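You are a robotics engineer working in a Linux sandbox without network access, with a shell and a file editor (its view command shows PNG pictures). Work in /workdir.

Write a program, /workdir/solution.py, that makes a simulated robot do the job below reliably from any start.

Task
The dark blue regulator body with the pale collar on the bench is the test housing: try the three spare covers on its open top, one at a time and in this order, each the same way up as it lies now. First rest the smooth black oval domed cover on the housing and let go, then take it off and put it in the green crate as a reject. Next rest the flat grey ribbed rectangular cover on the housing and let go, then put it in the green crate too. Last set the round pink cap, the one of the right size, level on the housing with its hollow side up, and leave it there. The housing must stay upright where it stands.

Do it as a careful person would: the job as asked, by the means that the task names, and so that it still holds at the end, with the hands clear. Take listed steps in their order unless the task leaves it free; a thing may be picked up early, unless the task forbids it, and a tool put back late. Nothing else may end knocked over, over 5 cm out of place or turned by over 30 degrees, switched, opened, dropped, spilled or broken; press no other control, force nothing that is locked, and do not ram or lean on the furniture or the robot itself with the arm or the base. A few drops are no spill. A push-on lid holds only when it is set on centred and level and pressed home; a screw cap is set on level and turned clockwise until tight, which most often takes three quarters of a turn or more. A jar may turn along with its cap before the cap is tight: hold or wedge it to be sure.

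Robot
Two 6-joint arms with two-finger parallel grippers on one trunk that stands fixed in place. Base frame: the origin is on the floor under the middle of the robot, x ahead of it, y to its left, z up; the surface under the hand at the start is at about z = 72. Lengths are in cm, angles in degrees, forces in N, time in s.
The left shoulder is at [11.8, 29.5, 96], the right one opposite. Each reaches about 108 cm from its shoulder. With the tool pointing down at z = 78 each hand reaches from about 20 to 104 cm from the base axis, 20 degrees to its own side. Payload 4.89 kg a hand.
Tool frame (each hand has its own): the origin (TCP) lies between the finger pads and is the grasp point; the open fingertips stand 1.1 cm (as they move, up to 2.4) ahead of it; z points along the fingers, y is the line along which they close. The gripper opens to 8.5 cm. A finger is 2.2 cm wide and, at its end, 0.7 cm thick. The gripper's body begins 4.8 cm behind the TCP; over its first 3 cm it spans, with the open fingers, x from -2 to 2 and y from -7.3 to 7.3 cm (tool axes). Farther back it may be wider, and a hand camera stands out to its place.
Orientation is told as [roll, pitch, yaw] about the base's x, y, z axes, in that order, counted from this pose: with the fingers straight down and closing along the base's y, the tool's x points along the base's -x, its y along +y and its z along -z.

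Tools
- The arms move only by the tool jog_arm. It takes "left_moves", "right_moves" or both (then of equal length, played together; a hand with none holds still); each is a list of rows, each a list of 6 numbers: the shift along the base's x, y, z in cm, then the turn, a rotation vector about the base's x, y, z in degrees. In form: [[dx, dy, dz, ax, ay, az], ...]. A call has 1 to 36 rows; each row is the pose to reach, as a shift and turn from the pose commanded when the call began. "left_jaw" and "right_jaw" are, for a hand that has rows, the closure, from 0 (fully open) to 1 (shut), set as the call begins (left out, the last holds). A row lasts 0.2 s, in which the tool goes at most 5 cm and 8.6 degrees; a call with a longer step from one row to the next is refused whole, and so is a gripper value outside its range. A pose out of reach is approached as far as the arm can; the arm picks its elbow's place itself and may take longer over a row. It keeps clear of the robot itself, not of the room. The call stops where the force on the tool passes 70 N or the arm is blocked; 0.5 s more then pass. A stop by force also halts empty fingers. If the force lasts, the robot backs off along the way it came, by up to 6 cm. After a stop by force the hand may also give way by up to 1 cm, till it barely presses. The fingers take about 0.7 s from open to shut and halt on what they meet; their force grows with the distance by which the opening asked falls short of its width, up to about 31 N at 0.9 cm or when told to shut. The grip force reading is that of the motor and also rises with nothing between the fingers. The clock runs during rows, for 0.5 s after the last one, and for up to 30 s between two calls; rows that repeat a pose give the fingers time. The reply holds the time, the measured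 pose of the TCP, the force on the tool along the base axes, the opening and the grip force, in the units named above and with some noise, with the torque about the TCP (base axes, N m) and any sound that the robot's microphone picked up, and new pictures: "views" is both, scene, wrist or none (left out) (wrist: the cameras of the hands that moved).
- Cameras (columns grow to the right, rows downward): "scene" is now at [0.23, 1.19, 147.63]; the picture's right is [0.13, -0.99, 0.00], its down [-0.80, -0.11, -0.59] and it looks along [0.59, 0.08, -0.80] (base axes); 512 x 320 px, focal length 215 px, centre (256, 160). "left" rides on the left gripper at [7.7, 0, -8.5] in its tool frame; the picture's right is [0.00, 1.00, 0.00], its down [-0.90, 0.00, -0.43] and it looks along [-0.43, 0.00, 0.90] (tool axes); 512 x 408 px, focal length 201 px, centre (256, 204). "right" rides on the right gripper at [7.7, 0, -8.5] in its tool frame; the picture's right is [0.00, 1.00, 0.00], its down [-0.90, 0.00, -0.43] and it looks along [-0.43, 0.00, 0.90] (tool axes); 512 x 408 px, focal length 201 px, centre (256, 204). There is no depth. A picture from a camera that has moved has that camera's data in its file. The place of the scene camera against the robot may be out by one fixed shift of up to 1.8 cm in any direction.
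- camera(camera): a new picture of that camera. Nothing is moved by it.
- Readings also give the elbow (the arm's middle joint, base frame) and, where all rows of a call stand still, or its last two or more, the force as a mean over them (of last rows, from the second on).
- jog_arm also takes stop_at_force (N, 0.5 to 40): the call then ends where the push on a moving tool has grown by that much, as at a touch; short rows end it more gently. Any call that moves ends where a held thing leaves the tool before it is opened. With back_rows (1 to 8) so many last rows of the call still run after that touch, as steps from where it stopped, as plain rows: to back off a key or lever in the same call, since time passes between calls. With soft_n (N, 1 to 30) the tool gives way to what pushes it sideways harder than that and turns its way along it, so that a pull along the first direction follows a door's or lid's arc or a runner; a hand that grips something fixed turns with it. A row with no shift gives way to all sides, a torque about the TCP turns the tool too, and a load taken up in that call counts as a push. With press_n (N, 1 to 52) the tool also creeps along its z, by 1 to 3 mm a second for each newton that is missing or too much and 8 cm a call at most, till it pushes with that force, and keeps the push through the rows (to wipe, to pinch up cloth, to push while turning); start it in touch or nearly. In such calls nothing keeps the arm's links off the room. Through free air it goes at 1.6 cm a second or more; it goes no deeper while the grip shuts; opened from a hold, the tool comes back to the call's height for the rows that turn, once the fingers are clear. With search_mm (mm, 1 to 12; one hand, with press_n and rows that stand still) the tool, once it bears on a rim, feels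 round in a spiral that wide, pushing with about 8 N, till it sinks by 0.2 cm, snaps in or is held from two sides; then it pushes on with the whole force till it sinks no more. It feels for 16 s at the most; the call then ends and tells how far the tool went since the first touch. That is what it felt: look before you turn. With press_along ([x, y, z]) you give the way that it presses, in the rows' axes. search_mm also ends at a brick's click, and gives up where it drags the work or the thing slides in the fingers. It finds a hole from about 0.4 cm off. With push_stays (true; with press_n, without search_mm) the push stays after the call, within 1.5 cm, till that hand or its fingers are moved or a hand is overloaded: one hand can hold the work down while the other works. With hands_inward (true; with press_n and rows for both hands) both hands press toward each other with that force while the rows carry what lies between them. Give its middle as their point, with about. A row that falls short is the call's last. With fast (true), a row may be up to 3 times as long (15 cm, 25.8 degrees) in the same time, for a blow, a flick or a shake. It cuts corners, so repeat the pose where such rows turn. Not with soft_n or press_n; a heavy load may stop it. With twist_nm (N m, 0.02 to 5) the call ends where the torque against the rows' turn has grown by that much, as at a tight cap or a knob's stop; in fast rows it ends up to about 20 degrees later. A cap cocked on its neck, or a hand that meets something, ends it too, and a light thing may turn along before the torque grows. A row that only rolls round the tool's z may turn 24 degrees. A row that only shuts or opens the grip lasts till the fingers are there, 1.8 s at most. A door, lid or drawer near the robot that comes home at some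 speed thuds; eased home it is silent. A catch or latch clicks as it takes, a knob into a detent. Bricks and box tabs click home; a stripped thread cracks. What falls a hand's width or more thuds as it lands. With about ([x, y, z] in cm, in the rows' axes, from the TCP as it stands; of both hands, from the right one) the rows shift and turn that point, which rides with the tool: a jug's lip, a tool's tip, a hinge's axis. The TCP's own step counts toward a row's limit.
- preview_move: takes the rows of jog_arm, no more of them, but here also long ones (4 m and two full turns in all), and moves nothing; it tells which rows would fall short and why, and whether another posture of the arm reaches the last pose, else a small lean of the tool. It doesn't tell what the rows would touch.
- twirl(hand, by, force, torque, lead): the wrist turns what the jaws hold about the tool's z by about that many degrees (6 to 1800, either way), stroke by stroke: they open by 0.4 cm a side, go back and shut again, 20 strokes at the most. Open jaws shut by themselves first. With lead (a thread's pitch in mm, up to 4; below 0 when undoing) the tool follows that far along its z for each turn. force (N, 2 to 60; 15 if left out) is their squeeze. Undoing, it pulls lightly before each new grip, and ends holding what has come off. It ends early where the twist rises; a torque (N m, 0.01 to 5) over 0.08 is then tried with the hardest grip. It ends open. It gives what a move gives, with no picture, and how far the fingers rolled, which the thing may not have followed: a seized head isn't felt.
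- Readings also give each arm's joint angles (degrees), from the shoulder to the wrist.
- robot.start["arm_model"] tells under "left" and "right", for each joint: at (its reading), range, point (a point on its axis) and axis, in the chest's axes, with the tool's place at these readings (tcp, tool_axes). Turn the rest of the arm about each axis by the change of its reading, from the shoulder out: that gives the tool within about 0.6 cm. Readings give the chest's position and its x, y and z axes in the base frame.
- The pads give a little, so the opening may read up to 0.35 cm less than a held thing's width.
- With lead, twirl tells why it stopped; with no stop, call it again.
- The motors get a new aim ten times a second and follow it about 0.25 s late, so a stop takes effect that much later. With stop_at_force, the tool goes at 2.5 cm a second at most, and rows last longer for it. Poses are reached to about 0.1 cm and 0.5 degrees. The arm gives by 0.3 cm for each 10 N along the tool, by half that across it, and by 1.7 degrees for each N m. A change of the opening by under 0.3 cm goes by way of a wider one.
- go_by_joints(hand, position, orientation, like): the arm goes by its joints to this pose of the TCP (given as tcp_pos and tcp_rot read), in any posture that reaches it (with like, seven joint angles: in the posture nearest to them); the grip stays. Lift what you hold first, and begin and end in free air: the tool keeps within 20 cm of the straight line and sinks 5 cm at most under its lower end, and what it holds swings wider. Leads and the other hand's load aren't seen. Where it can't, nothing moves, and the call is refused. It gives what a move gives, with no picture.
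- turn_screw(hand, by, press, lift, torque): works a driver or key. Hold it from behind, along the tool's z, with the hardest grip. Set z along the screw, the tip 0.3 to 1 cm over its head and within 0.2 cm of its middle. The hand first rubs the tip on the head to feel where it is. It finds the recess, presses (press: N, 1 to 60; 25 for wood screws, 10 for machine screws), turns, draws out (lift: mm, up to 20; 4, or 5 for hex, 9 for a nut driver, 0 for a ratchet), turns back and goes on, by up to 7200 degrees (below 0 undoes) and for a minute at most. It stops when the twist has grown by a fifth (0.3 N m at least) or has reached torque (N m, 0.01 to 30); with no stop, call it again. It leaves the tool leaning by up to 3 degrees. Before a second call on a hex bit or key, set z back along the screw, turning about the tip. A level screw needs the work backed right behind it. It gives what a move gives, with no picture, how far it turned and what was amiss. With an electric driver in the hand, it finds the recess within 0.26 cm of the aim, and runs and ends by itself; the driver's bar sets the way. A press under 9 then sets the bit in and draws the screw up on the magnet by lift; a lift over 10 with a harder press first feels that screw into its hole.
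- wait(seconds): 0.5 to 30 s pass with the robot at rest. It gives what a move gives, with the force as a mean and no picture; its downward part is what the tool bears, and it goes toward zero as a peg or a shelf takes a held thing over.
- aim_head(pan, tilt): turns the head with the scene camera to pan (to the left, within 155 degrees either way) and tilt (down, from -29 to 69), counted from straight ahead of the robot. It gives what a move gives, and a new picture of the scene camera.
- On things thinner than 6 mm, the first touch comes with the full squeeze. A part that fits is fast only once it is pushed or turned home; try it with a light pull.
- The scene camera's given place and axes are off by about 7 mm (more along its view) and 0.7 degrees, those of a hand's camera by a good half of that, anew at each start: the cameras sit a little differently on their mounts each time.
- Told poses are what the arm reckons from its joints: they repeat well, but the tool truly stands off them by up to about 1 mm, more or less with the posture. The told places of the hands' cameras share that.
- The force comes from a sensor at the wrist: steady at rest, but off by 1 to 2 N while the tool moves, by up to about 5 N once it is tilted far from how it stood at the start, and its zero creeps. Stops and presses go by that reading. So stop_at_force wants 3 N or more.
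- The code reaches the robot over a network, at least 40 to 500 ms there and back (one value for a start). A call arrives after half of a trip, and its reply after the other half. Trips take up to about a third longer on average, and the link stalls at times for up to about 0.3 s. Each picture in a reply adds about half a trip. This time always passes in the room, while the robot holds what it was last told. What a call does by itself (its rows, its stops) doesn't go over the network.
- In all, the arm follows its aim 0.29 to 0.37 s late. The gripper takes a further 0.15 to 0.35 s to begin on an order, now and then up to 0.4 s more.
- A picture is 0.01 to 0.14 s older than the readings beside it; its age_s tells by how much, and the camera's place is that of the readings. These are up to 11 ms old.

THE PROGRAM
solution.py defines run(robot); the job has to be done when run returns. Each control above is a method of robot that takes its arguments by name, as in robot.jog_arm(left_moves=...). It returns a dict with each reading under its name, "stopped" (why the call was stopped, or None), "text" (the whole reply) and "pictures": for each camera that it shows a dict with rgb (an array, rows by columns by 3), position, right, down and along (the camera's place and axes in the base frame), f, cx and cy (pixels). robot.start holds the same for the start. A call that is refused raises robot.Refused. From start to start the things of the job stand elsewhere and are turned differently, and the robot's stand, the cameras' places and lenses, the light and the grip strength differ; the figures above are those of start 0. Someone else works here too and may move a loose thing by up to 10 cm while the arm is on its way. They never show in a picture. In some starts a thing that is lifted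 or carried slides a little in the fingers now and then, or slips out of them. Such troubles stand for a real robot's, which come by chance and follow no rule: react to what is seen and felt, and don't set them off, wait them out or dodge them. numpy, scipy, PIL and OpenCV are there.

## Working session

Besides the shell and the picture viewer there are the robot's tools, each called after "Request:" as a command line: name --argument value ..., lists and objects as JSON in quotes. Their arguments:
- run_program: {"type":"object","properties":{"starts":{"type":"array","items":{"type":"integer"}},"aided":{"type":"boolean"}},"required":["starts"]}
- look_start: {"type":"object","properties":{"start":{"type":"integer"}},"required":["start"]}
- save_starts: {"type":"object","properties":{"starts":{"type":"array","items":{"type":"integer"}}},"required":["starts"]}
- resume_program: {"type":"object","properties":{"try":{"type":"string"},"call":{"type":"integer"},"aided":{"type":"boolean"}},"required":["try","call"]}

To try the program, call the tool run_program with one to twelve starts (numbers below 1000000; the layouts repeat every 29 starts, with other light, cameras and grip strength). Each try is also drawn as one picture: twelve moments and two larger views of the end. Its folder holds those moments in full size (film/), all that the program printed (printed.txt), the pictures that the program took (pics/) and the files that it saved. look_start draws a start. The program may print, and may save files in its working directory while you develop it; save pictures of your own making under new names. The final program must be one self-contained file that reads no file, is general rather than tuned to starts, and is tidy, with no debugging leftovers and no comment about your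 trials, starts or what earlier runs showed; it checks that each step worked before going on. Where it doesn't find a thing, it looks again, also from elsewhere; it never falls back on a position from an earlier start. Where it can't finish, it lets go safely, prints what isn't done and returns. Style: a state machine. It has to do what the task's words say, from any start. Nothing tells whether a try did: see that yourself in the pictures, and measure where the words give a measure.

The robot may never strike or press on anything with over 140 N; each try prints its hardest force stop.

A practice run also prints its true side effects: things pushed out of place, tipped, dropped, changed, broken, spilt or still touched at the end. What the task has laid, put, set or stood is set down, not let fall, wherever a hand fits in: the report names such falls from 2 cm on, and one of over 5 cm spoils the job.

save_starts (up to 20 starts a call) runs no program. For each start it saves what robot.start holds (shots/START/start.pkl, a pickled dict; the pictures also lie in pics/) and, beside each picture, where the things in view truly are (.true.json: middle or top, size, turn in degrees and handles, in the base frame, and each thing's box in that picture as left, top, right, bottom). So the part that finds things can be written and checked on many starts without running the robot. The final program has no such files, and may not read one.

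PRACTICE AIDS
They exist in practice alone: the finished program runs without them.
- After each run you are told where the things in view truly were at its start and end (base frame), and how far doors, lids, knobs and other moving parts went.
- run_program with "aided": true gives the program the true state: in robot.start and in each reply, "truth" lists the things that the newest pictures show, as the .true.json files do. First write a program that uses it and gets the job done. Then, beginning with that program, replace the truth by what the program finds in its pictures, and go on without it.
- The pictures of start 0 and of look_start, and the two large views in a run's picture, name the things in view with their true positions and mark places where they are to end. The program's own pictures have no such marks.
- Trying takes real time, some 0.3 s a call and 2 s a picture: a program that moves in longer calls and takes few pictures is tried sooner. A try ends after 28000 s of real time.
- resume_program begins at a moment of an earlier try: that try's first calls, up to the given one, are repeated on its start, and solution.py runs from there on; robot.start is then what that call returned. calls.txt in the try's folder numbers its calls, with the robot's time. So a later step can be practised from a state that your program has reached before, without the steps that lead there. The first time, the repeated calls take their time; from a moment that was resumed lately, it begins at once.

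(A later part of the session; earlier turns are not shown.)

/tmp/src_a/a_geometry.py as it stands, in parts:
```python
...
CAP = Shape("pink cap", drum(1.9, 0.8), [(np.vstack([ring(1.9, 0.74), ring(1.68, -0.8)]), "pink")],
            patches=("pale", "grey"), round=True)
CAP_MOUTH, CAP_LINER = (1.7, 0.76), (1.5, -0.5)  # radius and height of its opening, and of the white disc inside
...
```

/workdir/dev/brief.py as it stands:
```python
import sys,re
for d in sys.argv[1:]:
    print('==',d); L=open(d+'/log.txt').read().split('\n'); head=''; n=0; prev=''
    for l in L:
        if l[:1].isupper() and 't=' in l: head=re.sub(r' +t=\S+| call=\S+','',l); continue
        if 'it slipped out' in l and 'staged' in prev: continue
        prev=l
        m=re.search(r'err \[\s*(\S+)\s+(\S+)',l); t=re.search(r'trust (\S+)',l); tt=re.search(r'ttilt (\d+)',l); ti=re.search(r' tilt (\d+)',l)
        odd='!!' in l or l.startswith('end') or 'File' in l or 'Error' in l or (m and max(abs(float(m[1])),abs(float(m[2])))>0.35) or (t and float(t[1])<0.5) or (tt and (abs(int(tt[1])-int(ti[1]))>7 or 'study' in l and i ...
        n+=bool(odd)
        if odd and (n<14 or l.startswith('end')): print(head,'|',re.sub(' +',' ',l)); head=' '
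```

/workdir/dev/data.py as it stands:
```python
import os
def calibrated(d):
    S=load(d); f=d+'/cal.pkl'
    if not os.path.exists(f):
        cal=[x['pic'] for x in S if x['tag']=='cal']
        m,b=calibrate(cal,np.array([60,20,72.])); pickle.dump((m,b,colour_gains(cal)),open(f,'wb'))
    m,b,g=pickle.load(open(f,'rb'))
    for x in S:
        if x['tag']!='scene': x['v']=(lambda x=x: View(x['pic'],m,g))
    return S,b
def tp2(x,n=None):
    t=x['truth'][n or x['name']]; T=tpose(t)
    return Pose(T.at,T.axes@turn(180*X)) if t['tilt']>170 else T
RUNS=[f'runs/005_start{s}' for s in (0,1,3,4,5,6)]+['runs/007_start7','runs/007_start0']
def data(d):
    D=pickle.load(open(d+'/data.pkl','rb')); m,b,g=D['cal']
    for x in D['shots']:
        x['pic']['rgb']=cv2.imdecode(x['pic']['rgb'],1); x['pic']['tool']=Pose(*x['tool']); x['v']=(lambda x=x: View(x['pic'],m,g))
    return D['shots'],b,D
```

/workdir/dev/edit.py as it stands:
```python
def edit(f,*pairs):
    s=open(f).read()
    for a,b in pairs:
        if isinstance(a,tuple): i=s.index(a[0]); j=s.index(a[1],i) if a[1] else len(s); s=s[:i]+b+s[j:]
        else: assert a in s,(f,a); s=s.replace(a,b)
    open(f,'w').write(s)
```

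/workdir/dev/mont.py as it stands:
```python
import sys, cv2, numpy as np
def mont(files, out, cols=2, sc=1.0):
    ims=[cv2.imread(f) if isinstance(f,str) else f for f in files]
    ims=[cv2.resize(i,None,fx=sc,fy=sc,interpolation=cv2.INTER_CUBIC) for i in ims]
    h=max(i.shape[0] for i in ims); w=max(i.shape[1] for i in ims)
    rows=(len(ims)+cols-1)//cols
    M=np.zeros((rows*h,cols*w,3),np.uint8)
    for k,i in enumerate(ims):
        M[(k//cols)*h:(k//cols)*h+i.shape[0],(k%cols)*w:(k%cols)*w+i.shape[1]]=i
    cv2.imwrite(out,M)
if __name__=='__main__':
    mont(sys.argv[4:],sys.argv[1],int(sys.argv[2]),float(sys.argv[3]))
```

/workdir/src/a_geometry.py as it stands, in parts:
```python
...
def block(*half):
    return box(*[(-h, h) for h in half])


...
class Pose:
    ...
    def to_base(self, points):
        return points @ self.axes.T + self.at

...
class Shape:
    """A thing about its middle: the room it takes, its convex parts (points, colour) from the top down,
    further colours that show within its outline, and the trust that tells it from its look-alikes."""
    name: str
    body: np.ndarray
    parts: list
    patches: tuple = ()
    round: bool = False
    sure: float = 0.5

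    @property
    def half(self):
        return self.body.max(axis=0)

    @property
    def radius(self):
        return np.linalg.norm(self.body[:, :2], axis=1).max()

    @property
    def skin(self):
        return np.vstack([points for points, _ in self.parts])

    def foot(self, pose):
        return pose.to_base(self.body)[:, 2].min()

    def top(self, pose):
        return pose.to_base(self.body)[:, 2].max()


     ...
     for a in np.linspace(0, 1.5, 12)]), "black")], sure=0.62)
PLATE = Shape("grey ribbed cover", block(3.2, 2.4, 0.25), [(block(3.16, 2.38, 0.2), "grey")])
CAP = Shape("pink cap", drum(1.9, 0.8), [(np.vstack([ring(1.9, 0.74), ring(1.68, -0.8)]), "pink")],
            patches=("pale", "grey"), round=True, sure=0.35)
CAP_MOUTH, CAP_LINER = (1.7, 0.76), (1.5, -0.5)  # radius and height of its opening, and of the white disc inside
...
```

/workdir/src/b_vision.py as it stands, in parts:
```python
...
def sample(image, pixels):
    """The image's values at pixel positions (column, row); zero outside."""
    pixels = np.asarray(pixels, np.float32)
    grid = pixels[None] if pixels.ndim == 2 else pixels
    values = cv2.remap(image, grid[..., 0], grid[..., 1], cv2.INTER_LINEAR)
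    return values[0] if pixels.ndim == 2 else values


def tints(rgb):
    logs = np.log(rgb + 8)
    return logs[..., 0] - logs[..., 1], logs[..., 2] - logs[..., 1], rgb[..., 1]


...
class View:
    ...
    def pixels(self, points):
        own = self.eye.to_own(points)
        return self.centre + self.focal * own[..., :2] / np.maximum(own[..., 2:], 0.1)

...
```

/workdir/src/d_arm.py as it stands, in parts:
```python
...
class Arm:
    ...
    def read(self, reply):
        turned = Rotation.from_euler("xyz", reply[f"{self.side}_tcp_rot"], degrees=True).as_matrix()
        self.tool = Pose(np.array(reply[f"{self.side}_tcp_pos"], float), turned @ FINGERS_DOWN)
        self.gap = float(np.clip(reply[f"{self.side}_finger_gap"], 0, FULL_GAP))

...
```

View /workdir/dev/a.png

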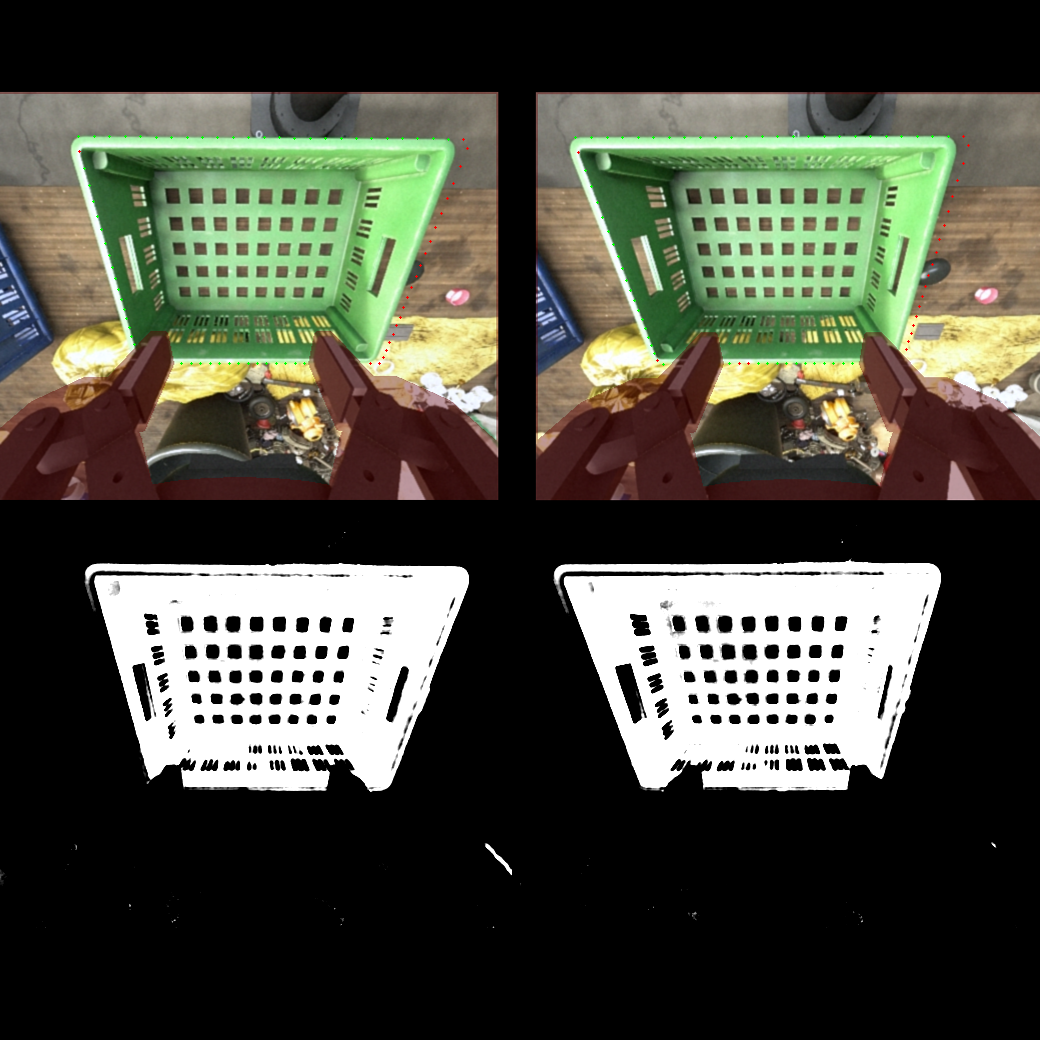

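```bash
cd /workdir && cat > dev/t32.py <<'E'
exec(open('dev/common.py').read())
S,b,D=data('runs/019_start17'); v=S[12]['v'](); print(S[12]['truth']['green crate'],D['cal'][2])
T=tp2(S[12],'green crate')
for s in (-1,1):
  for d in (21,20.5,20,19.7,19.4,19.1,18.8,18.5,18):
    px=v.pixels(T.to_base(np.array([[s*d,y,8.5] for y in np.linspace(-10,10,20)]))); c=np.median(sample(v.rgb,px),0); print(s*d,c,np.array(tints(c)))
E
python3 dev/t32.py
```

```text
{'name': 'green crate', 'centre': [45.5, -24.1, 80.5], 'size': [40.0, 30.0, 17.0], 'yaw': -90.0, 'tilt': 0, 'foot_top_z': [72.0, 89.0], 'handles': [[45.5, -4.6, 87.5], [45.5, -43.6, 87.5]]} [1.   1.   1.04]
-21 [142.18 120.86  91.6 ] [  0.15  -0.26 120.86]
-20.5 [139.99 118.46  91.35] [  0.16  -0.24 118.46]
-20 [128.52 150.33 104.1 ] [ -0.15  -0.35 150.33]
-19.7 [141.4  205.42 139.71] [ -0.36  -0.37 205.42]
-19.4 [173.82 234.31 169.75] [ -0.29  -0.31 234.31]
-19.1 [210.64 253.25 200.01] [ -0.18  -0.23 253.25]
-18.8 [192.96 250.59 175.04] [ -0.25  -0.35 250.59]
-18.5 [181.14 249.67 162.04] [ -0.31  -0.42 249.67]
-18 [173.61 248.93 153.74] [ -0.35  -0.46 248.93]
21 [170.87 148.8  110.02] [  0.13  -0.28 148.8 ]
20.5 [166.69 145.66 111.73] [  0.13  -0.25 145.66]
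20 [166.52 159.86 122.05] [  0.04  -0.26 159.86]
19.7 [235.14 247.2  228.99] [ -0.05  -0.07 247.2 ]
19.4 [244.54 254.62 255.92] [ -0.04   0.   254.62]
19.1 [226.64 244.81 237.78] [ -0.07  -0.03 244.81]
18.8 [ 78.02 120.57  80.02] [ -0.4   -0.38 120.57]
18.5 [ 48.57 103.26  50.57] [ -0.68  -0.64 103.26]
18 [46.29 97.84 48.59] [-0.67 -0.63 97.84]
```

```bash
cd /workdir && python3 - <<'E'
import sys; sys.path.insert(0,'dev')
from edit import edit
edit('src/a_geometry.py',('    sure: float = 0.5\n','    sure: float = 0.35\n'),
('''[(block(3.16, 2.38, 0.2), "grey")])''','''[(block(3.16, 2.38, 0.2), "grey")], sure=0.5)'''),
('round=True, sure=0.35)','round=True)'))
E
cat src/*.py dev/debug.py > solution.py; python3 -c "import ast;ast.parse(open('solution.py').read())"; grep -n "sure" src/a_geometry.py
```

```text
162:    sure: float = 0.35
185:     for a in np.linspace(0, 1.5, 12)]), "black")], sure=0.62)
186:PLATE = Shape("grey ribbed cover", block(3.2, 2.4, 0.25), [(block(3.16, 2.38, 0.2), "grey")], sure=0.5)
```

Request:
run_program --starts '[17,16,25,23,28,9]' --aided true

```text
start 17: the program ran to its end; ended at 343 s after 192 calls; force stops 0; side effects: none; picture: runs/020_start17/film.png
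truly, at the start (base frame, cm): domed plastic cover middle [50.5, 9.1, 73.4], turned -59.0 degrees; regulator body middle [91.4, 17.2, 74.6], turned -100.0 degrees; crate plastic top [45.5, -24.1, 73.2], turned -90.0 degrees; ribbed plastic cover middle [66.0, 13.0, 72.6], turned -90.0 degrees; bottle cap middle [55.8, 23.0, 72.8], turned -90.0 degrees; green crate middle [45.5, -24.1, 80.5], turned -90.0 degrees
truly, at the end (base frame, cm): domed plastic cover middle [47.4, -17.9, 74.6], turned -45.0 degrees; regulator body middle [91.4, 17.2, 74.6], turned -100.0 degrees; crate plastic top [45.5, -24.1, 73.2], turned -90.0 degrees; ribbed plastic cover middle [48.6, -29.1, 73.4], turned -89.0 degrees; bottle cap middle [91.4, 17.2, 77.7], turned -121.0 degrees; trodden yellow sack middle [73.9, 27.7, 72.2], turned -90.0 degrees; plastic ring middle [77.4, 12.8, 72.8], turned -96.0 degrees; threaded plastic ring middle [84.0, 22.0, 74.1], turned -1.0 degrees; plastic cap middle [82.0, 27.5, 73.2], turned 146.0 degrees; cap nut middle [79.6, 3.7, 72.7], turned -79.0 degrees; threaded plastic ring middle [84.6, 29.2, 74.3], turned 3.0 degrees; club hammer middle [71.7, 2.0, 73.9], turned -93.0 degrees; plastic collar middle [91.4, 17.2, 76.2], turned -100.0 degrees; valve spindle middle [92.7, 25.2, 73.2], turned -89.0 degrees; small pawl middle [86.5, 9.2, 72.2], turned 57.0 degrees; threaded plastic ring middle [88.8, 27.3, 73.0], turned -92.0 degrees
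truly, parts that move: red regulator knob turns from 0 (shut) to 90 (open) degrees: -0 at the start, -0 to -0 on the way, -0 at the end; pliers handle turns from 0 (shut) to 28 (open) degrees: 0 at the start, 0 to 0 on the way, 0 at the end
Done: both rejects were tried and are in the crate, and the pink cap is on the housing.

start 16: the program ran to its end; ended at 317 s after 198 calls; force stops 0; side effects: none; picture: runs/020_start16/film.png
truly, at the start (base frame, cm): domed plastic cover middle [42.8, 13.4, 73.4], turned 120.0 degrees; regulator body middle [81.4, 12.2, 74.6], turned -100.0 degrees; crate plastic top [35.5, -29.1, 73.2], turned -90.0 degrees; ribbed plastic cover middle [59.4, 7.9, 72.6], turned -168.0 degrees; bottle cap middle [40.4, 32.3, 72.8], turned 4.0 degrees; yellow sack end middle [66.7, -14.9, 72.2], turned -90.0 degrees; green crate middle [35.5, -29.1, 80.5], turned -90.0 degrees; broken plastic housing middle [64.9, -27.0, 73.4], turned 156.0 degrees; club hammer middle [61.7, -3.0, 73.9], turned -93.0 degrees; plastic chip middle [70.2, -23.8, 72.9], turned -87.0 degrees; cold chisel middle [73.8, -16.6, 73.1], turned -99.0 degrees; cap nut middle [69.6, -1.3, 72.7], turned -79.0 degrees; pipe bush middle [76.3, -8.4, 73.6], turned -77.0 degrees; grey sack end middle [70.3, -34.2, 72.2], turned -90.0 degrees; brass nipple middle [74.0, 31.9, 72.9], turned 6.0 degrees; zinc shard middle [76.0, -2.3, 73.0], turned -87.0 degrees
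truly, at the end (base frame, cm): domed plastic cover middle [38.2, -23.1, 74.6], turned 121.0 degrees; regulator body middle [81.4, 12.2, 74.6], turned -100.0 degrees; crate plastic top [35.5, -29.1, 73.2], turned -90.0 degrees; ribbed plastic cover middle [38.5, -35.1, 73.4], turned 90.0 degrees; bottle cap middle [81.4, 12.2, 77.7], turned 64.0 degrees; trodden yellow sack middle [63.9, 22.7, 72.2], turned -90.0 degrees; threaded plastic ring middle [74.0, 17.0, 74.1], turned -1.0 degrees; threaded plastic ring middle [74.6, 24.2, 74.3], turned 3.0 degrees; plastic cap middle [72.0, 22.5, 73.2], turned 146.0 degrees; plastic ring middle [67.4, 7.8, 72.8], turned -96.0 degrees; plastic collar middle [81.4, 12.2, 76.2], turned -100.0 degrees; valve spindle middle [82.7, 20.2, 73.2], turned -89.0 degrees; rubber diaphragm middle [76.8, 28.7, 73.6], turned -81.0 degrees; plastic collar middle [79.2, 26.2, 74.0], turned -96.0 degrees; threaded plastic ring middle [78.8, 22.3, 73.0], turned -92.0 degrees; brass nipple middle [74.0, 31.9, 72.9], turned 6.0 degrees
truly, parts that move: red regulator knob turns from 0 (shut) to 90 (open) degrees: -0 at the start, -0 to -0 on the way, -0 at the end; pliers handle turns from 0 (shut) to 28 (open) degrees: 0 at the start, 0 to 0 on the way, 0 at the end
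Done: both rejects were tried and are in the crate, and the pink cap is on the housing.

start 25: the program ran to its end; ended at 395 s after 249 calls; force stops 0; side effects: tray grey was dropped, not set down; ribbed plastic cover was let fall 20 cm into its place; picture: runs/020_start25/film.png
truly, at the start (base frame, cm): domed plastic cover middle [41.3, 3.4, 73.4], turned 10.0 degrees; regulator body middle [81.4, 17.2, 74.6], turned -100.0 degrees; crate plastic top [35.5, -24.1, 73.2], turned -90.0 degrees; ribbed plastic cover middle [58.4, 13.9, 72.6], turned 69.0 degrees; bottle cap middle [42.0, 26.6, 72.8], turned -178.0 degrees; green crate middle [35.5, -24.1, 80.5], turned -90.0 degrees; broken plastic housing middle [64.9, -22.0, 73.4], turned 156.0 degrees
truly, at the end (base frame, cm): domed plastic cover middle [38.6, -18.0, 74.6], turned 77.0 degrees; regulator body middle [81.4, 17.2, 74.6], turned -99.0 degrees; crate plastic top [35.5, -24.1, 73.2], turned -90.0 degrees; ribbed plastic cover middle [38.3, -30.1, 73.4], turned 90.0 degrees; bottle cap middle [81.4, 17.2, 77.7], turned -178.0 degrees; plastic ring middle [67.4, 12.8, 72.8], turned -96.0 degrees; threaded plastic ring middle [74.0, 22.0, 74.1], turned -1.0 degrees; trodden yellow sack middle [63.9, 27.7, 72.2], turned -90.0 degrees; plastic collar middle [81.4, 17.2, 76.2], turned -99.0 degrees; plastic cap middle [72.0, 27.6, 73.2], turned 146.0 degrees; threaded plastic ring middle [74.6, 29.2, 74.3], turned 3.0 degrees; club hammer middle [61.7, 2.0, 73.9], turned -93.0 degrees; valve spindle middle [82.7, 25.2, 73.2], turned -89.0 degrees; small pawl middle [76.5, 9.3, 72.2], turned 57.0 degrees; threaded plastic ring middle [78.8, 27.3, 73.0], turned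 -92.0 degrees; hex nut middle [79.6, 13.6, 72.3], turned -62.0 degrees
truly, parts that move: red regulator knob turns from 0 (shut) to 90 (open) degrees: -0 at the start, -0 to -0 on the way, -0 at the end; pliers handle turns from 0 (shut) to 28 (open) degrees: 0 at the start, 0 to 0 on the way, 0 at the end
Setback in REJECT: it slipped out of the fingers
Setback in REJECT: it slipped out of the fingers
Done: both rejects were tried and are in the crate, and the pink cap is on the housing.

start 23: the program ran to its end; ended at 310 s after 185 calls; force stops 0; side effects: none; picture: runs/020_start23/film.png
truly, at the start (base frame, cm): domed plastic cover middle [40.6, 6.6, 73.4], turned -170.0 degrees; regulator body middle [81.4, 17.2, 74.6], turned -100.0 degrees; crate plastic top [35.5, -24.1, 73.2], turned -90.0 degrees; ribbed plastic cover middle [57.9, 12.9, 72.6], turned -4.0 degrees; bottle cap middle [43.0, 35.8, 72.8], turned -77.0 degrees
truly, at the end (base frame, cm): domed plastic cover middle [38.4, -18.1, 74.6], turned -103.0 degrees; regulator body middle [81.4, 17.2, 74.6], turned -99.0 degrees; crate plastic top [35.5, -24.1, 73.2], turned -90.0 degrees; ribbed plastic cover middle [38.2, -30.0, 73.4], turned -90.0 degrees; bottle cap middle [81.5, 17.2, 77.7], turned -1.0 degrees; plastic ring middle [67.4, 12.8, 72.8], turned -96.0 degrees; threaded plastic ring middle [74.0, 22.0, 74.1], turned -1.0 degrees; trodden yellow sack middle [63.9, 27.7, 72.2], turned -90.0 degrees; plastic collar middle [81.4, 17.2, 76.2], turned -99.0 degrees; plastic cap middle [72.0, 27.5, 73.2], turned 146.0 degrees; threaded plastic ring middle [74.6, 29.2, 74.3], turned 3.0 degrees; club hammer middle [61.7, 2.0, 73.9], turned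 -93.0 degrees; valve spindle middle [82.7, 25.2, 73.2], turned -89.0 degrees; small pawl middle [76.5, 9.2, 72.2], turned 57.0 degrees; threaded plastic ring middle [78.8, 27.3, 73.0], turned -92.0 degrees; hex nut middle [79.6, 13.5, 72.3], turned -62.0 degrees
truly, parts that move: orange regulator knob turns from 0 (shut) to 90 (open) degrees: 0 at the start, 0 to 0 on the way, 0 at the end; red regulator knob turns from 0 (shut) to 90 (open) degrees: -0 at the start, -0 to -0 on the way, -0 at the end; pliers handle turns from 0 (shut) to 28 (open) degrees: 0 at the start, 0 to 0 on the way, 0 at the end
Done: both rejects were tried and are in the crate, and the pink cap is on the housing.

start 28: the program ran to its end; ended at 276 s after 185 calls; force stops 0; side effects: none; picture: runs/020_start28/film.png
truly, at the start (base frame, cm): domed plastic cover middle [44.1, 19.5, 73.4], turned 84.0 degrees; regulator body middle [81.4, 17.2, 74.6], turned -100.0 degrees; crate plastic top [35.5, -24.1, 73.2], turned -90.0 degrees; ribbed plastic cover middle [56.5, 14.8, 72.6], turned -87.0 degrees; bottle cap middle [47.6, 32.5, 72.8], turned -137.0 degrees; threaded plastic ring middle [74.6, 29.2, 74.3], turned 3.0 degrees; brass nipple middle [74.0, 36.9, 72.9], turned 6.0 degrees; threaded plastic ring middle [78.4, 41.4, 74.2], turned -149.0 degrees; rubber diaphragm middle [76.8, 33.7, 73.6], turned -81.0 degrees; plastic cap middle [72.0, 27.5, 73.2], turned 146.0 degrees; broken plastic collar middle [80.8, 39.9, 74.1], turned 86.0 degrees; plastic collar middle [79.2, 31.2, 74.0], turned -96.0 degrees; plastic nipple middle [77.4, 44.6, 73.4], turned 145.0 degrees; broken plastic collar middle [79.9, 37.4, 73.0], turned 13.0 degrees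; plastic collar middle [78.5, 37.6, 72.7], turned -90.0 degrees; trodden yellow sack middle [63.9, 27.7, 72.2], turned -90.0 degrees
truly, at the end (base frame, cm): domed plastic cover middle [38.4, -17.9, 74.6], turned 76.0 degrees; regulator body middle [81.4, 17.2, 74.6], turned -99.0 degrees; crate plastic top [35.5, -24.1, 73.2], turned -90.0 degrees; ribbed plastic cover middle [38.5, -30.0, 73.4], turned -90.0 degrees; bottle cap middle [81.5, 17.1, 77.7], turned -92.0 degrees; plastic ring middle [67.4, 12.8, 72.8], turned -96.0 degrees; threaded plastic ring middle [74.0, 22.0, 74.1], turned -1.0 degrees; trodden yellow sack middle [63.9, 27.7, 72.2], turned -90.0 degrees; plastic collar middle [81.4, 17.2, 76.2], turned -99.0 degrees; plastic cap middle [72.0, 27.5, 73.2], turned 146.0 degrees; threaded plastic ring middle [74.6, 29.2, 74.3], turned 2.0 degrees; club hammer middle [61.7, 2.0, 73.9], turned -93.0 degrees; valve spindle middle [82.7, 25.2, 73.2], turned -89.0 degrees; small pawl middle [76.5, 9.2, 72.2], turned 57.0 degrees; threaded plastic ring middle [78.8, 27.3, 73.0], turned -92.0 degrees; hex nut middle [79.6, 13.5, 72.3], turned -62.0 degrees
truly, parts that move: orange regulator knob turns from 0 (shut) to 90 (open) degrees: 0 at the start, 0 to 0 on the way, 0 at the end; red regulator knob turns from 0 (shut) to 90 (open) degrees: -0 at the start, -0 to -0 on the way, -0 at the end; pliers handle turns from 0 (shut) to 28 (open) degrees: 0 at the start, 0 to 0 on the way, 0 at the end
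Done: both rejects were tried and are in the crate, and the pink cap is on the housing.

start 9: the program ran to its end; ended at 425 s after 218 calls; force stops 0; side effects: none; picture: runs/020_start9/film.png
truly, at the start (base frame, cm): domed plastic cover middle [41.1, 6.3, 73.4], turned 148.0 degrees; regulator body middle [81.4, 17.2, 74.6], turned -100.0 degrees; crate plastic top [35.5, -24.1, 73.2], turned -90.0 degrees; ribbed plastic cover middle [54.6, 13.3, 72.6], turned 145.0 degrees; bottle cap middle [44.4, 36.2, 72.8], turned -108.0 degrees; green crate middle [35.5, -24.1, 80.5], turned -90.0 degrees; trodden yellow sack middle [63.9, 27.7, 72.2], turned -90.0 degrees
truly, at the end (base frame, cm): domed plastic cover middle [38.4, -18.1, 74.6], turned -180.0 degrees; regulator body middle [81.4, 17.2, 74.6], turned -99.0 degrees; crate plastic top [35.5, -24.1, 73.2], turned -90.0 degrees; ribbed plastic cover middle [39.0, -29.8, 73.4], turned 90.0 degrees; bottle cap middle [81.5, 17.2, 77.7], turned -63.0 degrees; plastic ring middle [67.4, 12.8, 72.8], turned -96.0 degrees; threaded plastic ring middle [74.0, 22.0, 74.1], turned -1.0 degrees; trodden yellow sack middle [63.9, 27.7, 72.2], turned -90.0 degrees; plastic collar middle [81.4, 17.2, 76.2], turned -99.0 degrees; plastic cap middle [72.0, 27.6, 73.2], turned 146.0 degrees; threaded plastic ring middle [74.6, 29.2, 74.3], turned 3.0 degrees; club hammer middle [61.7, 2.0, 73.9], turned -93.0 degrees; valve spindle middle [82.7, 25.2, 73.2], turned -89.0 degrees; small pawl middle [76.5, 9.3, 72.2], turned 57.0 degrees; threaded plastic ring middle [78.8, 27.3, 73.0], turned -92.0 degrees; hex nut middle [79.6, 13.6, 72.3], turned -62.0 degrees
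truly, parts that move: orange regulator knob turns from 0 (shut) to 90 (open) degrees: 0 at the start, 0 to 0 on the way, 0 at the end; red regulator knob turns from 0 (shut) to 90 (open) degrees: -0 at the start, -0 to -0 on the way, -0 at the end; pliers handle turns from 0 (shut) to 28 (open) degrees: 0 at the start, 0 to 0 on the way, 0 at the end
Setback in REJECT: it slipped out of the fingers
Done: both rejects were tried and are in the crate, and the pink cap is on the housing.
```

```bash
cd /workdir && python3 dev/brief.py runs/020_*; sed -n 8,200p runs/020_start25/log.txt | cut -c1-150
```

```text
== runs/020_start16
NEXT pink shot=47 | end t 316.7 cpu 33
== runs/020_start17
NEXT pink shot=47 | end t 343.1 cpu 31
== runs/020_start23
NEXT pink shot=47 | end t 309.4 cpu 32
== runs/020_start25
REJECT grey shot=38 |  stop e tool; the commande [38.54, -30.1, 98.41] [0.2, 0.6, -0.1] 0.0
  |  !! it slipped out of the fingers
REJECT grey shot=45 |  stop e tool; the commande [38.53, -30.09, 88.35] [-0.4, 0.8, -0.5] 0.0
  |  !! it slipped out of the fingers
LOCATE grey shot=46 |  study from [ 37.05 -35.26 73.34] 0.9 -> grey ri [ 37.02 -35.27 73.46] tilt 180 trust 0.88 err [ 0.12 -0.07 0.06] ttilt 180
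REJECT grey shot=53 |  grey ri [ 38.44 -30.18 73.55] tilt 0 trust 0.93 err [ 0.14 -0.08 0.15] ttilt 180
NEXT pink shot=62 | end t 395.4 cpu 48
== runs/020_start28
NEXT pink shot=47 | end t 276.2 cpu 30
== runs/020_start9
REJECT black shot=27 |  stop e tool; the commande [38.43, 9.05, 89.08] [0.5, 0.2, -1.0] 0.0
  |  !! it slipped out of the fingers
REJECT grey shot=45 |  held grey ri [ 37.77 -30.23 96.53] tilt 8 trust 0.73 err [-0.63 -0.13 0.83] ttilt 1 slid [ 0.65 -0.12 0.08]
NEXT pink shot=54 | end t 424.9 cpu 40
    black d [41.39  3.33 73.48] tilt 0 trust 0.97 err [ 0.09 -0.07  0.08] ttilt 0
PICK black t=88 call=51 shot=20
    stop changed by as much a [41.37, 3.4, 73.1] [-0.3, 0.7, 0.7] 8.51
    grip w 7.9 gap 7.95 yaw -82 lean 0 rel [0.01 0.   0.03]
    black d [41.37  3.38 73.45] tilt 0 trust 0.96 err [ 0.07 -0.02 -2.35] ttilt 0
TRY_ON black t=110 call=64 shot=22
    held black d [81.43 17.02 80.2 ] tilt 0 trust 0.94 err [ 0.03 -0.08  0.  ] ttilt 0 slid [ 0.06 -0.15 -0.  ]
    stop changed by as much a [81.56, 17.39, 78.35] [0.2, 0.2, 0.5] 7.95
    black d [81.48 17.24 78.32] tilt 0 trust 0.94 err [-0.02 -0.06  0.02] ttilt 0
    housing [81.51 17.22 74.58] tilt 0 trust 0.86 err [ 0.11  0.02 -0.02] ttilt 0
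INSPECT black t=126 call=72 shot=23
    black d [81.56 17.29 78.31] tilt 0 trust 0.90 err [ 0.06 -0.01  0.01] ttilt 0
PICK black t=128 call=77 shot=25
    grip w 7.9 gap 7.81 yaw 16 lean 0 rel [ 0.05 -0.02 -0.98]
    black d [81.53 17.3  78.35] tilt 0 trust 0.89 err [ 0.03  0.1  -2.35] ttilt 1
REJECT black t=150 call=90 shot=27
    held black d [ 38.6  -18.19  97.76] tilt 1 trust 0.84 err [-0.   -0.09  0.06] ttilt 1 slid [ 0.05 -0.1  -0.01]
    stop changed by as much a [38.72, -18.01, 74.65] [0.4, 0.0, 0.3] 7.71
    black d [ 38.75 -18.03  74.71] tilt 0 trust 0.87 err [ 0.15 -0.03  0.11] ttilt 0
NEXT black t=173 call=101 shot=29
LOCATE grey  t=173 call=101 shot=29
    grey ri [58.48 13.89 72.64] tilt 0 trust 0.79 err [ 0.08 -0.01  0.04] ttilt 0
PICK grey  t=180 call=107 shot=31
    stop changed by as much a [58.45, 13.88, 74.39] [0.1, 0.1, 0.3] 5.63
    grip w 4.8 gap 4.80 yaw 69 lean 0 rel [ 0.01 -0.01  1.87]
    grey ri [58.47 13.89 72.74] tilt 0 trust 0.85 err [ 0.07 -0.01 -2.36] ttilt 0
TRY_ON grey  t=198 call=119 shot=33
    held grey ri [81.62 17.18 79.06] tilt 1 trust 0.67 err [ 0.02 -0.02  0.06] ttilt 1 slid [-0.03 -0.07 -0.  ]
    stop changed by as much a [81.49, 17.24, 79.1] [0.8, 0.5, 0.7] 4.8
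    grey ri [81.51 17.17 77.23] tilt 0 trust 0.67 err [ 0.01 -0.03  0.13] ttilt 0
    housing [81.53 17.23 74.58] tilt 0 trust 0.82 err [ 0.13  0.03 -0.02] ttilt 0
INSPECT grey  t=212 call=126 shot=34
    grey ri [81.58 17.19 77.2 ] tilt 0 trust 0.90 err [ 0.08 -0.01  0.1 ] ttilt 0
PICK grey  t=214 call=131 shot=36
    grip w 4.8 gap 4.80 yaw 0 lean 0 rel [-0.07  0.02  1.86]
    grey ri [81.58 17.21 77.28] tilt 0 trust 0.85 err [ 0.08  0.11 -2.32] ttilt 1
REJECT grey  t=230 call=143 shot=38
    stop e tool; the commande [38.54, -30.1, 98.41] [0.2, 0.6, -0.1] 0.0
    !! it slipped out of the fingers
RECOVER grey  t=241 call=146 shot=38
LOCATE grey  t=245 call=148 shot=38
    study from [ 38.99 -29.27  73.4 ] 0.91 -> grey ri [ 39.03 -29.27  73.54] tilt 0 trust 0.87 err [ 0.13 -0.07  0.14] ttilt 0
    grey ri [ 39.03 -29.27  73.54] tilt 0 trust 0.87 err [ 0.13 -0.07  0.14] ttilt 0
PICK grey  t=257 call=162 shot=43
    stop changed by as much a [39.06, -29.33, 74.94] [0.2, 0.1, 0.9] 6.59
    grip w 4.8 gap 4.80 yaw -9 lean 0 rel [-0.06 -0.03  1.98]
    grey ri [ 39.09 -29.27  73.39] tilt 0 trust 0.86 err [ 0.19 -0.07 -2.61] ttilt 0
REJECT grey  t=280 call=175 shot=45
    held grey ri [ 38.67 -30.15  96.62] tilt 0 trust 0.83 err [ 0.27 -0.05 -0.08] ttilt 0 slid [-0.02 -0.08  0.  ]
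    stop e tool; the commande [38.53, -30.09, 88.35] [-0.4, 0.8, -0.5] 0.0
    !! it slipped out of the fingers
RECOVER grey  t=285 call=178 shot=46
LOCATE grey  t=289 call=180 shot=46
    study from [ 37.05 -35.26  73.34] 0.9 -> grey ri [ 37.02 -35.27  73.46] tilt 180 trust 0.88 err [ 0.12 -0.07  0.06] ttilt 180
    grey ri [ 37.02 -35.27  73.46] tilt 180 trust 0.88 err [ 0.12 -0.07  0.06] ttilt 180
PICK grey  t=301 call=194 shot=51
    stop changed by as much a [37.23, -34.29, 74.4] [0.0, 0.3, 0.9] 8.24
    grip w 6.4 gap 6.40 yaw -102 lean 0 rel [-1.26 -0.03  1.72]
    grey ri [ 36.98 -35.45  73.34] tilt 180 trust 0.88 err [-0.02 -0.25 -2.66] ttilt 180
REJECT grey  t=326 call=207 shot=53
    held grey ri [ 38.48 -30.07  96.57] tilt 180 trust 0.77 err [ 0.28  0.03 -0.13] ttilt 180 slid [ 0.06  0.01 -0.  ]
    stop changed by as much a [37.41, -30.11, 75.04] [0.2, 0.0, 1.0] 6.4
    grey ri [ 38.44 -30.18  73.55] tilt 0 trust 0.93 err [ 0.14 -0.08  0.15] ttilt 180
NEXT grey  t=345 call=216 shot=55
LOCATE pink  t=345 call=216 shot=55
    pink ca [42.07 26.58 72.92] tilt 0 trust 0.89 err [ 0.07 -0.02  0.12] ttilt 0
PICK pink  t=353 call=222 shot=57
    stop changed by as much a [42.11, 26.56, 74.0] [0.4, 0.2, 0.5] 5.63
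    grip w 3.8 gap 3.68 yaw -0 lean 0 rel [-0.09 -0.01  1.55]
    pink ca [42.06 26.59 72.78] tilt 0 trust 0.88 err [ 0.06  0.09 -2.52] ttilt 0
TRY_ON pink  t=372 call=235 shot=59
    held pink ca [81.58 17.2  79.58] tilt 0 trust 0.75 err [ 0.08  0.   -0.02] ttilt 0 slid [-0.01 -0.06 -0.  ]
    stop changed by as much a [81.4, 17.3, 79.23] [0.6, 0.1, 0.5] 3.68
    pink ca [81.5  17.24 77.69] tilt 0 trust 0.75 err [ 0.1   0.04 -0.01] ttilt 0
    housing [81.49 17.23 74.58] tilt 0 trust 0.83 err [ 0.09  0.03 -0.02] ttilt 0
INSPECT pink  t=389 call=243 shot=60
    pink ca [81.51 17.21 77.64] tilt 0 trust 0.83 err [ 0.11  0.01 -0.06] ttilt 0
NEXT pink  t=391 call=248 shot=62
end t 395.4 cpu 48
```

View /workdir/runs/020_start25/film.png

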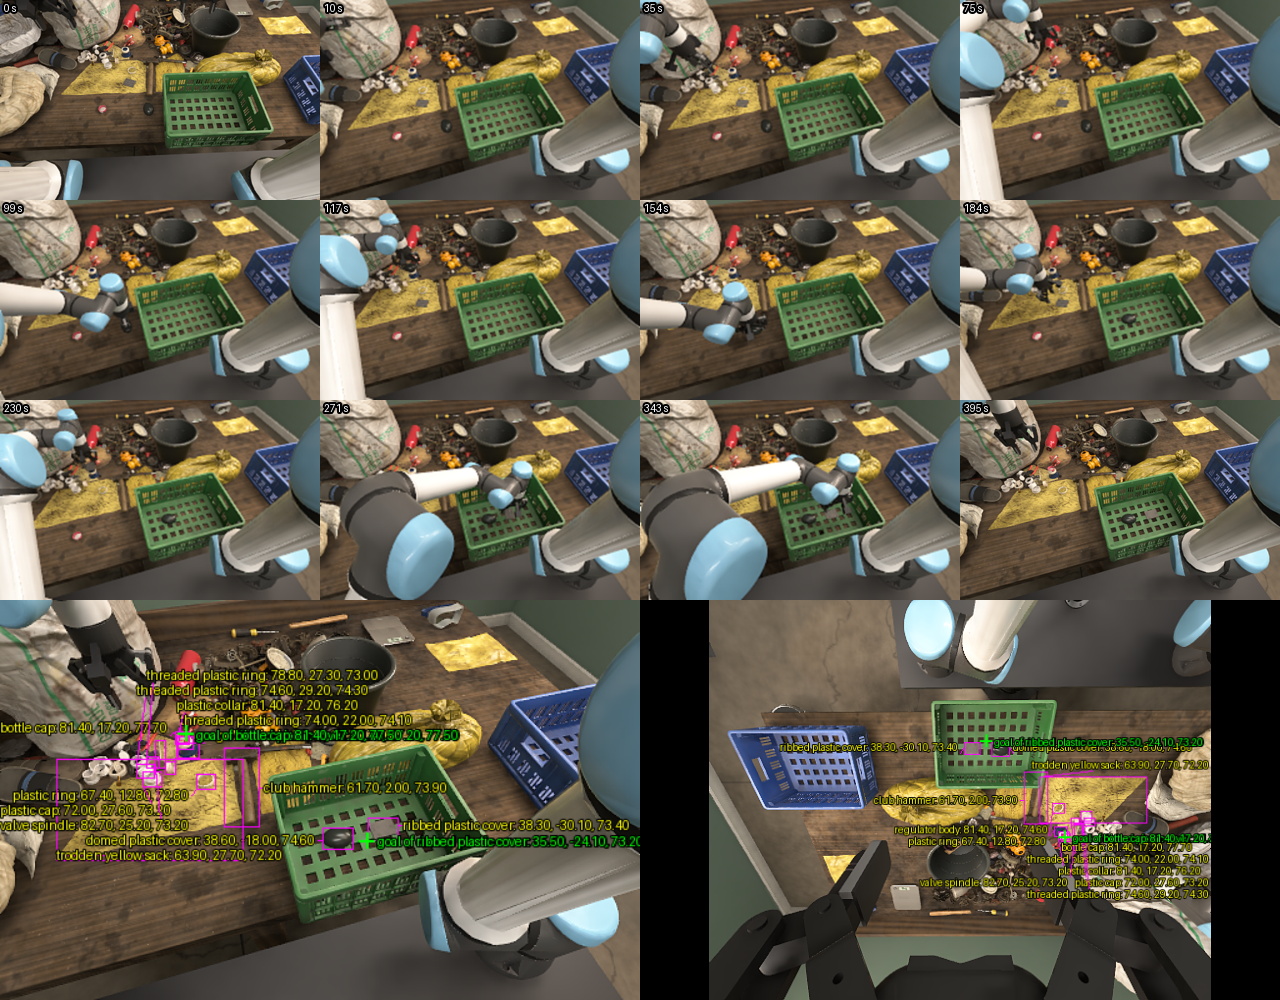

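```bash
cd /workdir && ls runs/020_start25; cat > dev/t33.py <<'E'
import glob,re,os
import numpy as np
tip=lambda g: np.sqrt(5.75**2-(g/2-0.55)**2)-3.3
for r in sorted(glob.glob('runs/0*')):
    if not os.path.exists(r+'/log.txt'): continue
    out=[]; head=''; staged=False
    for l in open(r+'/log.txt'):
        if l[:1].isupper() and 't=' in l: head=l.split()[:2]
        m=re.search(r'grip w (\S+) gap (\S+) yaw (\S+).*rel \[\s*(\S+)\s+(\S+)\s+([-\d.]+)',l)
        if m: out.append(f"| {head[1][0]}{m[1]} d{tip(float(m[1]))-float(m[6]):.1f}")
        if 'staged' in l: out.append('stg'); staged=True
        if 'slipped out' in l:
            if not staged: out.append('LOST')
            staged=False
        m=re.search(r'held .*err \[\s*(\S+)\s+(\S+)\s+([-\d.]+).*ttilt (\d+) slid \[\s*(\S+)\s+(\S+)\s+([-\d.]+)',l)
        if m and abs(float(m[3])+float(m[7]))>0.3: out.append(f'SLID{float(m[3])+float(m[7]):.1f}')
    print(r[5:],' '.join(out)[:230])
E
python3 dev/t33.py; grep -n "left the tool" -B1 -A1 runs/020_start25/calls.txt | cut -c1-300
```

```text
calls.txt
data.pkl
film
film.png
log.txt
pics
printed.txt
solution.py
006_start0 
006_start7 
007_start0 
007_start7 
009_start2 | b7.9 d1.2 | b7.9 d2.2 | g6.4 d0.3 | g6.4 d1.2 | p3.8 d0.8
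010_start0 | b7.9 d1.3 | b7.9 d2.3 | g4.8 d0.3 | g4.8 d0.5 | p3.8 d0.8
010_start1 | b7.9 d1.3 | b7.9 d2.3 | g4.8 d0.3 LOST | g4.8 d0.3 | g4.8 d0.5 LOST
010_start4 | b7.9 d1.3 | b7.9 d2.3 | g6.4 d0.3 | g6.4 d1.2 | p3.8 d0.7 LOST | p3.8 d0.7
010_start5 | b7.9 d1.3 | b7.9 d2.3 | g6.4 d0.3 LOST | g6.4 d0.2 LOST | g6.4 d0.3 SLID0.6 | g6.4 d1.2 SLID0.4 | p3.8 d0.7
011_start1 | b7.9 d1.2 | b7.9 d2.3 | g4.8 d0.3 | g6.4 d1.2 SLID0.7 | p3.8 d0.8
011_start8 | b7.9 d1.2 | b7.9 d2.3 | g6.4 d0.3 | g6.4 d1.2 | p3.8 d0.7
011_start9 | b7.9 d1.3 | b7.9 d2.3 | g4.8 d0.2 LOST | g4.8 d0.3 | g4.8 d0.5 LOST | g4.8 d0.1 | p3.8 d0.8
013_start103 
013_start104 
015_start103 | b7.9 d1.2 | b7.9 d2.3 | g4.8 d0.3 | g6.4 d1.2 | p3.8 d0.7
015_start104 | b7.9 d1.2 | b7.9 d2.2 | g6.4 d0.2 | g6.4 d1.2 | p3.8 d0.8
015_start11 | b7.9 d1.4 | b7.9 d2.3 | g6.4 d0.3 | g6.4 d1.2 | p3.8 d0.7
015_start14 | b7.9 d1.2 | b7.9 d2.3 | g6.4 d0.2 | g6.4 d1.1 | p3.8 d0.7
015_start19 | b7.9 d1.3 LOST | b7.9 d1.3 SLID-0.3 | b7.9 d2.3 | g6.4 d0.3 | g6.4 d1.2 SLID0.6 | p3.8 d0.7
015_start25 | b7.9 d1.0 SLID-0.4 | b7.9 d2.3 | g4.8 d0.3 | g6.4 d1.2 | p3.8 d0.7
015_start27 | b7.9 d1.1 | b7.9 d2.3 | g6.4 d0.2 | g6.4 d1.1 | p3.8 d0.6
015_start7 | b7.9 d1.2 | b7.9 d2.3 | g6.4 d0.3 | g6.4 d1.2 | p3.8 d0.6
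016_start10 | b7.9 d1.2 stg | b7.9 d1.3 | b7.9 d2.3 stg | b7.9 d0.6 | g4.8 d0.3 | g6.4 d1.2 stg | g4.8 d0.2 | p3.8 d0.7 stg | p3.8 d0.6
016_start12 | b7.9 d1.3 stg | b7.9 d1.8 | b7.9 d2.4 stg | b7.9 d2.0 | g4.8 d0.3 stg | g4.8 d-0.3 | g4.8 d0.3 LOST | g4.8 d0.3 stg | g6.4 d0.1 | p3.8 d0.7 stg
016_start3 | b7.9 d1.4 stg | b7.9 d1.6 | b7.9 d2.3 stg | b7.9 d1.2 | g6.4 d0.3 stg | g6.4 d0.3 | g6.4 d1.2 stg | g4.8 d0.2 | p3.8 d0.8 stg | p3.8 d0.2
016_start6 | b7.9 d1.2 stg | b7.9 d0.2 | b7.9 d2.3 stg | b7.9 d1.4 | g6.4 d0.2 stg | g7.9 d-1.6 | g7.9 d0.2 | g7.4 d0.2 SLID39.9 LOST | g6.4 d0.3 | g4.8 d0.5 | g6.4 d0.2 | g6.4 d1.1 stg | g6.4 d-0.2
018_start17 | b7.9 d1.4 stg | b7.9 d0.5
018_start20 | b7.9 d1.3 stg | b7.9 d0.4 | b7.9 d1.3 | b7.9 d0.5 | b7.9 d1.3 | b7.9 d2.3 | g6.4 d0.3 | g6.4 d1.2 | p3.8 d0.7 stg | p3.8 d0.4 | p3.8 d0.6 | p3.8 d0.5 | p3.8 d0.6
018_start21 | b7.9 d1.3 stg | b7.9 d0.3 | b7.9 d1.2 | b7.9 d0.5
019_start17 | b7.9 d1.2 stg | b7.9 d1.1 | b7.9 d2.3 stg | b7.9 d1.1 | g4.8 d0.3 stg | g4.8 d0.4 | g4.8 d0.3 stg | g6.4 d0.1 | p3.8 d0.7 stg | p3.8 d0.2 SLID-0.6 | p3.8 d0.4 | p3.8 d0.7
019_start22 | b7.9 d1.3 stg | b7.9 d2.3 | b7.9 d2.3 stg | b7.9 d1.3 LOST | b7.9 d1.5 LOST | b7.9 d1.4 | g6.4 d0.3 LOST | g6.4 d0.3 | g6.4 d1.2 LOST | g4.8 d1.2 | p3.8 d0.7 stg | p3.8 d-0.1 | p3.8 d0.8 LOST | p3.8 d0.7
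019_start23 | b7.9 d1.4 stg | b7.9 d1.4 | b7.9 d2.3 stg | b7.9 d1.3 SLID0.3 | g6.4 d0.3 stg | g6.4 d0.4 | g6.4 d1.2 stg
019_start24 | b7.9 d1.3 | b7.9 d2.3 stg | b7.9 d1.0 | g6.4 d0.2 stg | g6.4 d1.2 | g6.4 d1.2 stg | g4.8 d-0.2 | p3.8 d0.7 stg | p3.8 d0.7
019_start26 | b7.9 d1.3 stg | b7.9 d1.3 | b7.9 d2.3 stg | b7.9 d1.1 | g6.4 d0.3 | g6.4 d1.2 stg | g4.8 d-0.1 | p3.8 d0.8 stg | p3.8 d0.7
020_start16 | b7.9 d1.3 | b7.9 d2.3 | g4.8 d0.3 | g6.4 d1.2 | p3.8 d0.7
020_start17 | b7.9 d1.2 | b7.9 d2.3 | g6.4 d0.3 | g6.4 d1.2 | p3.8 d0.8
020_start23 | b7.9 d1.3 | b7.9 d2.3 | g6.4 d0.3 | g6.4 d1.2 | p3.8 d0.7
020_start25 | b7.9 d1.3 | b7.9 d2.3 | g4.8 d0.3 | g4.8 d0.3 LOST | g4.8 d0.2 LOST | g6.4 d0.1 | p3.8 d0.7
020_start28 | b7.9 d1.3 | b7.9 d2.3 | g6.4 d0.3 | g6.4 d1.2 | p3.8 d0.8
020_start9 | b7.9 d1.3 | b7.9 d2.3 LOST | b7.9 d1.2 | g4.8 d0.2 | g6.4 d1.2 SLID0.9 | p3.8 d0.8
```

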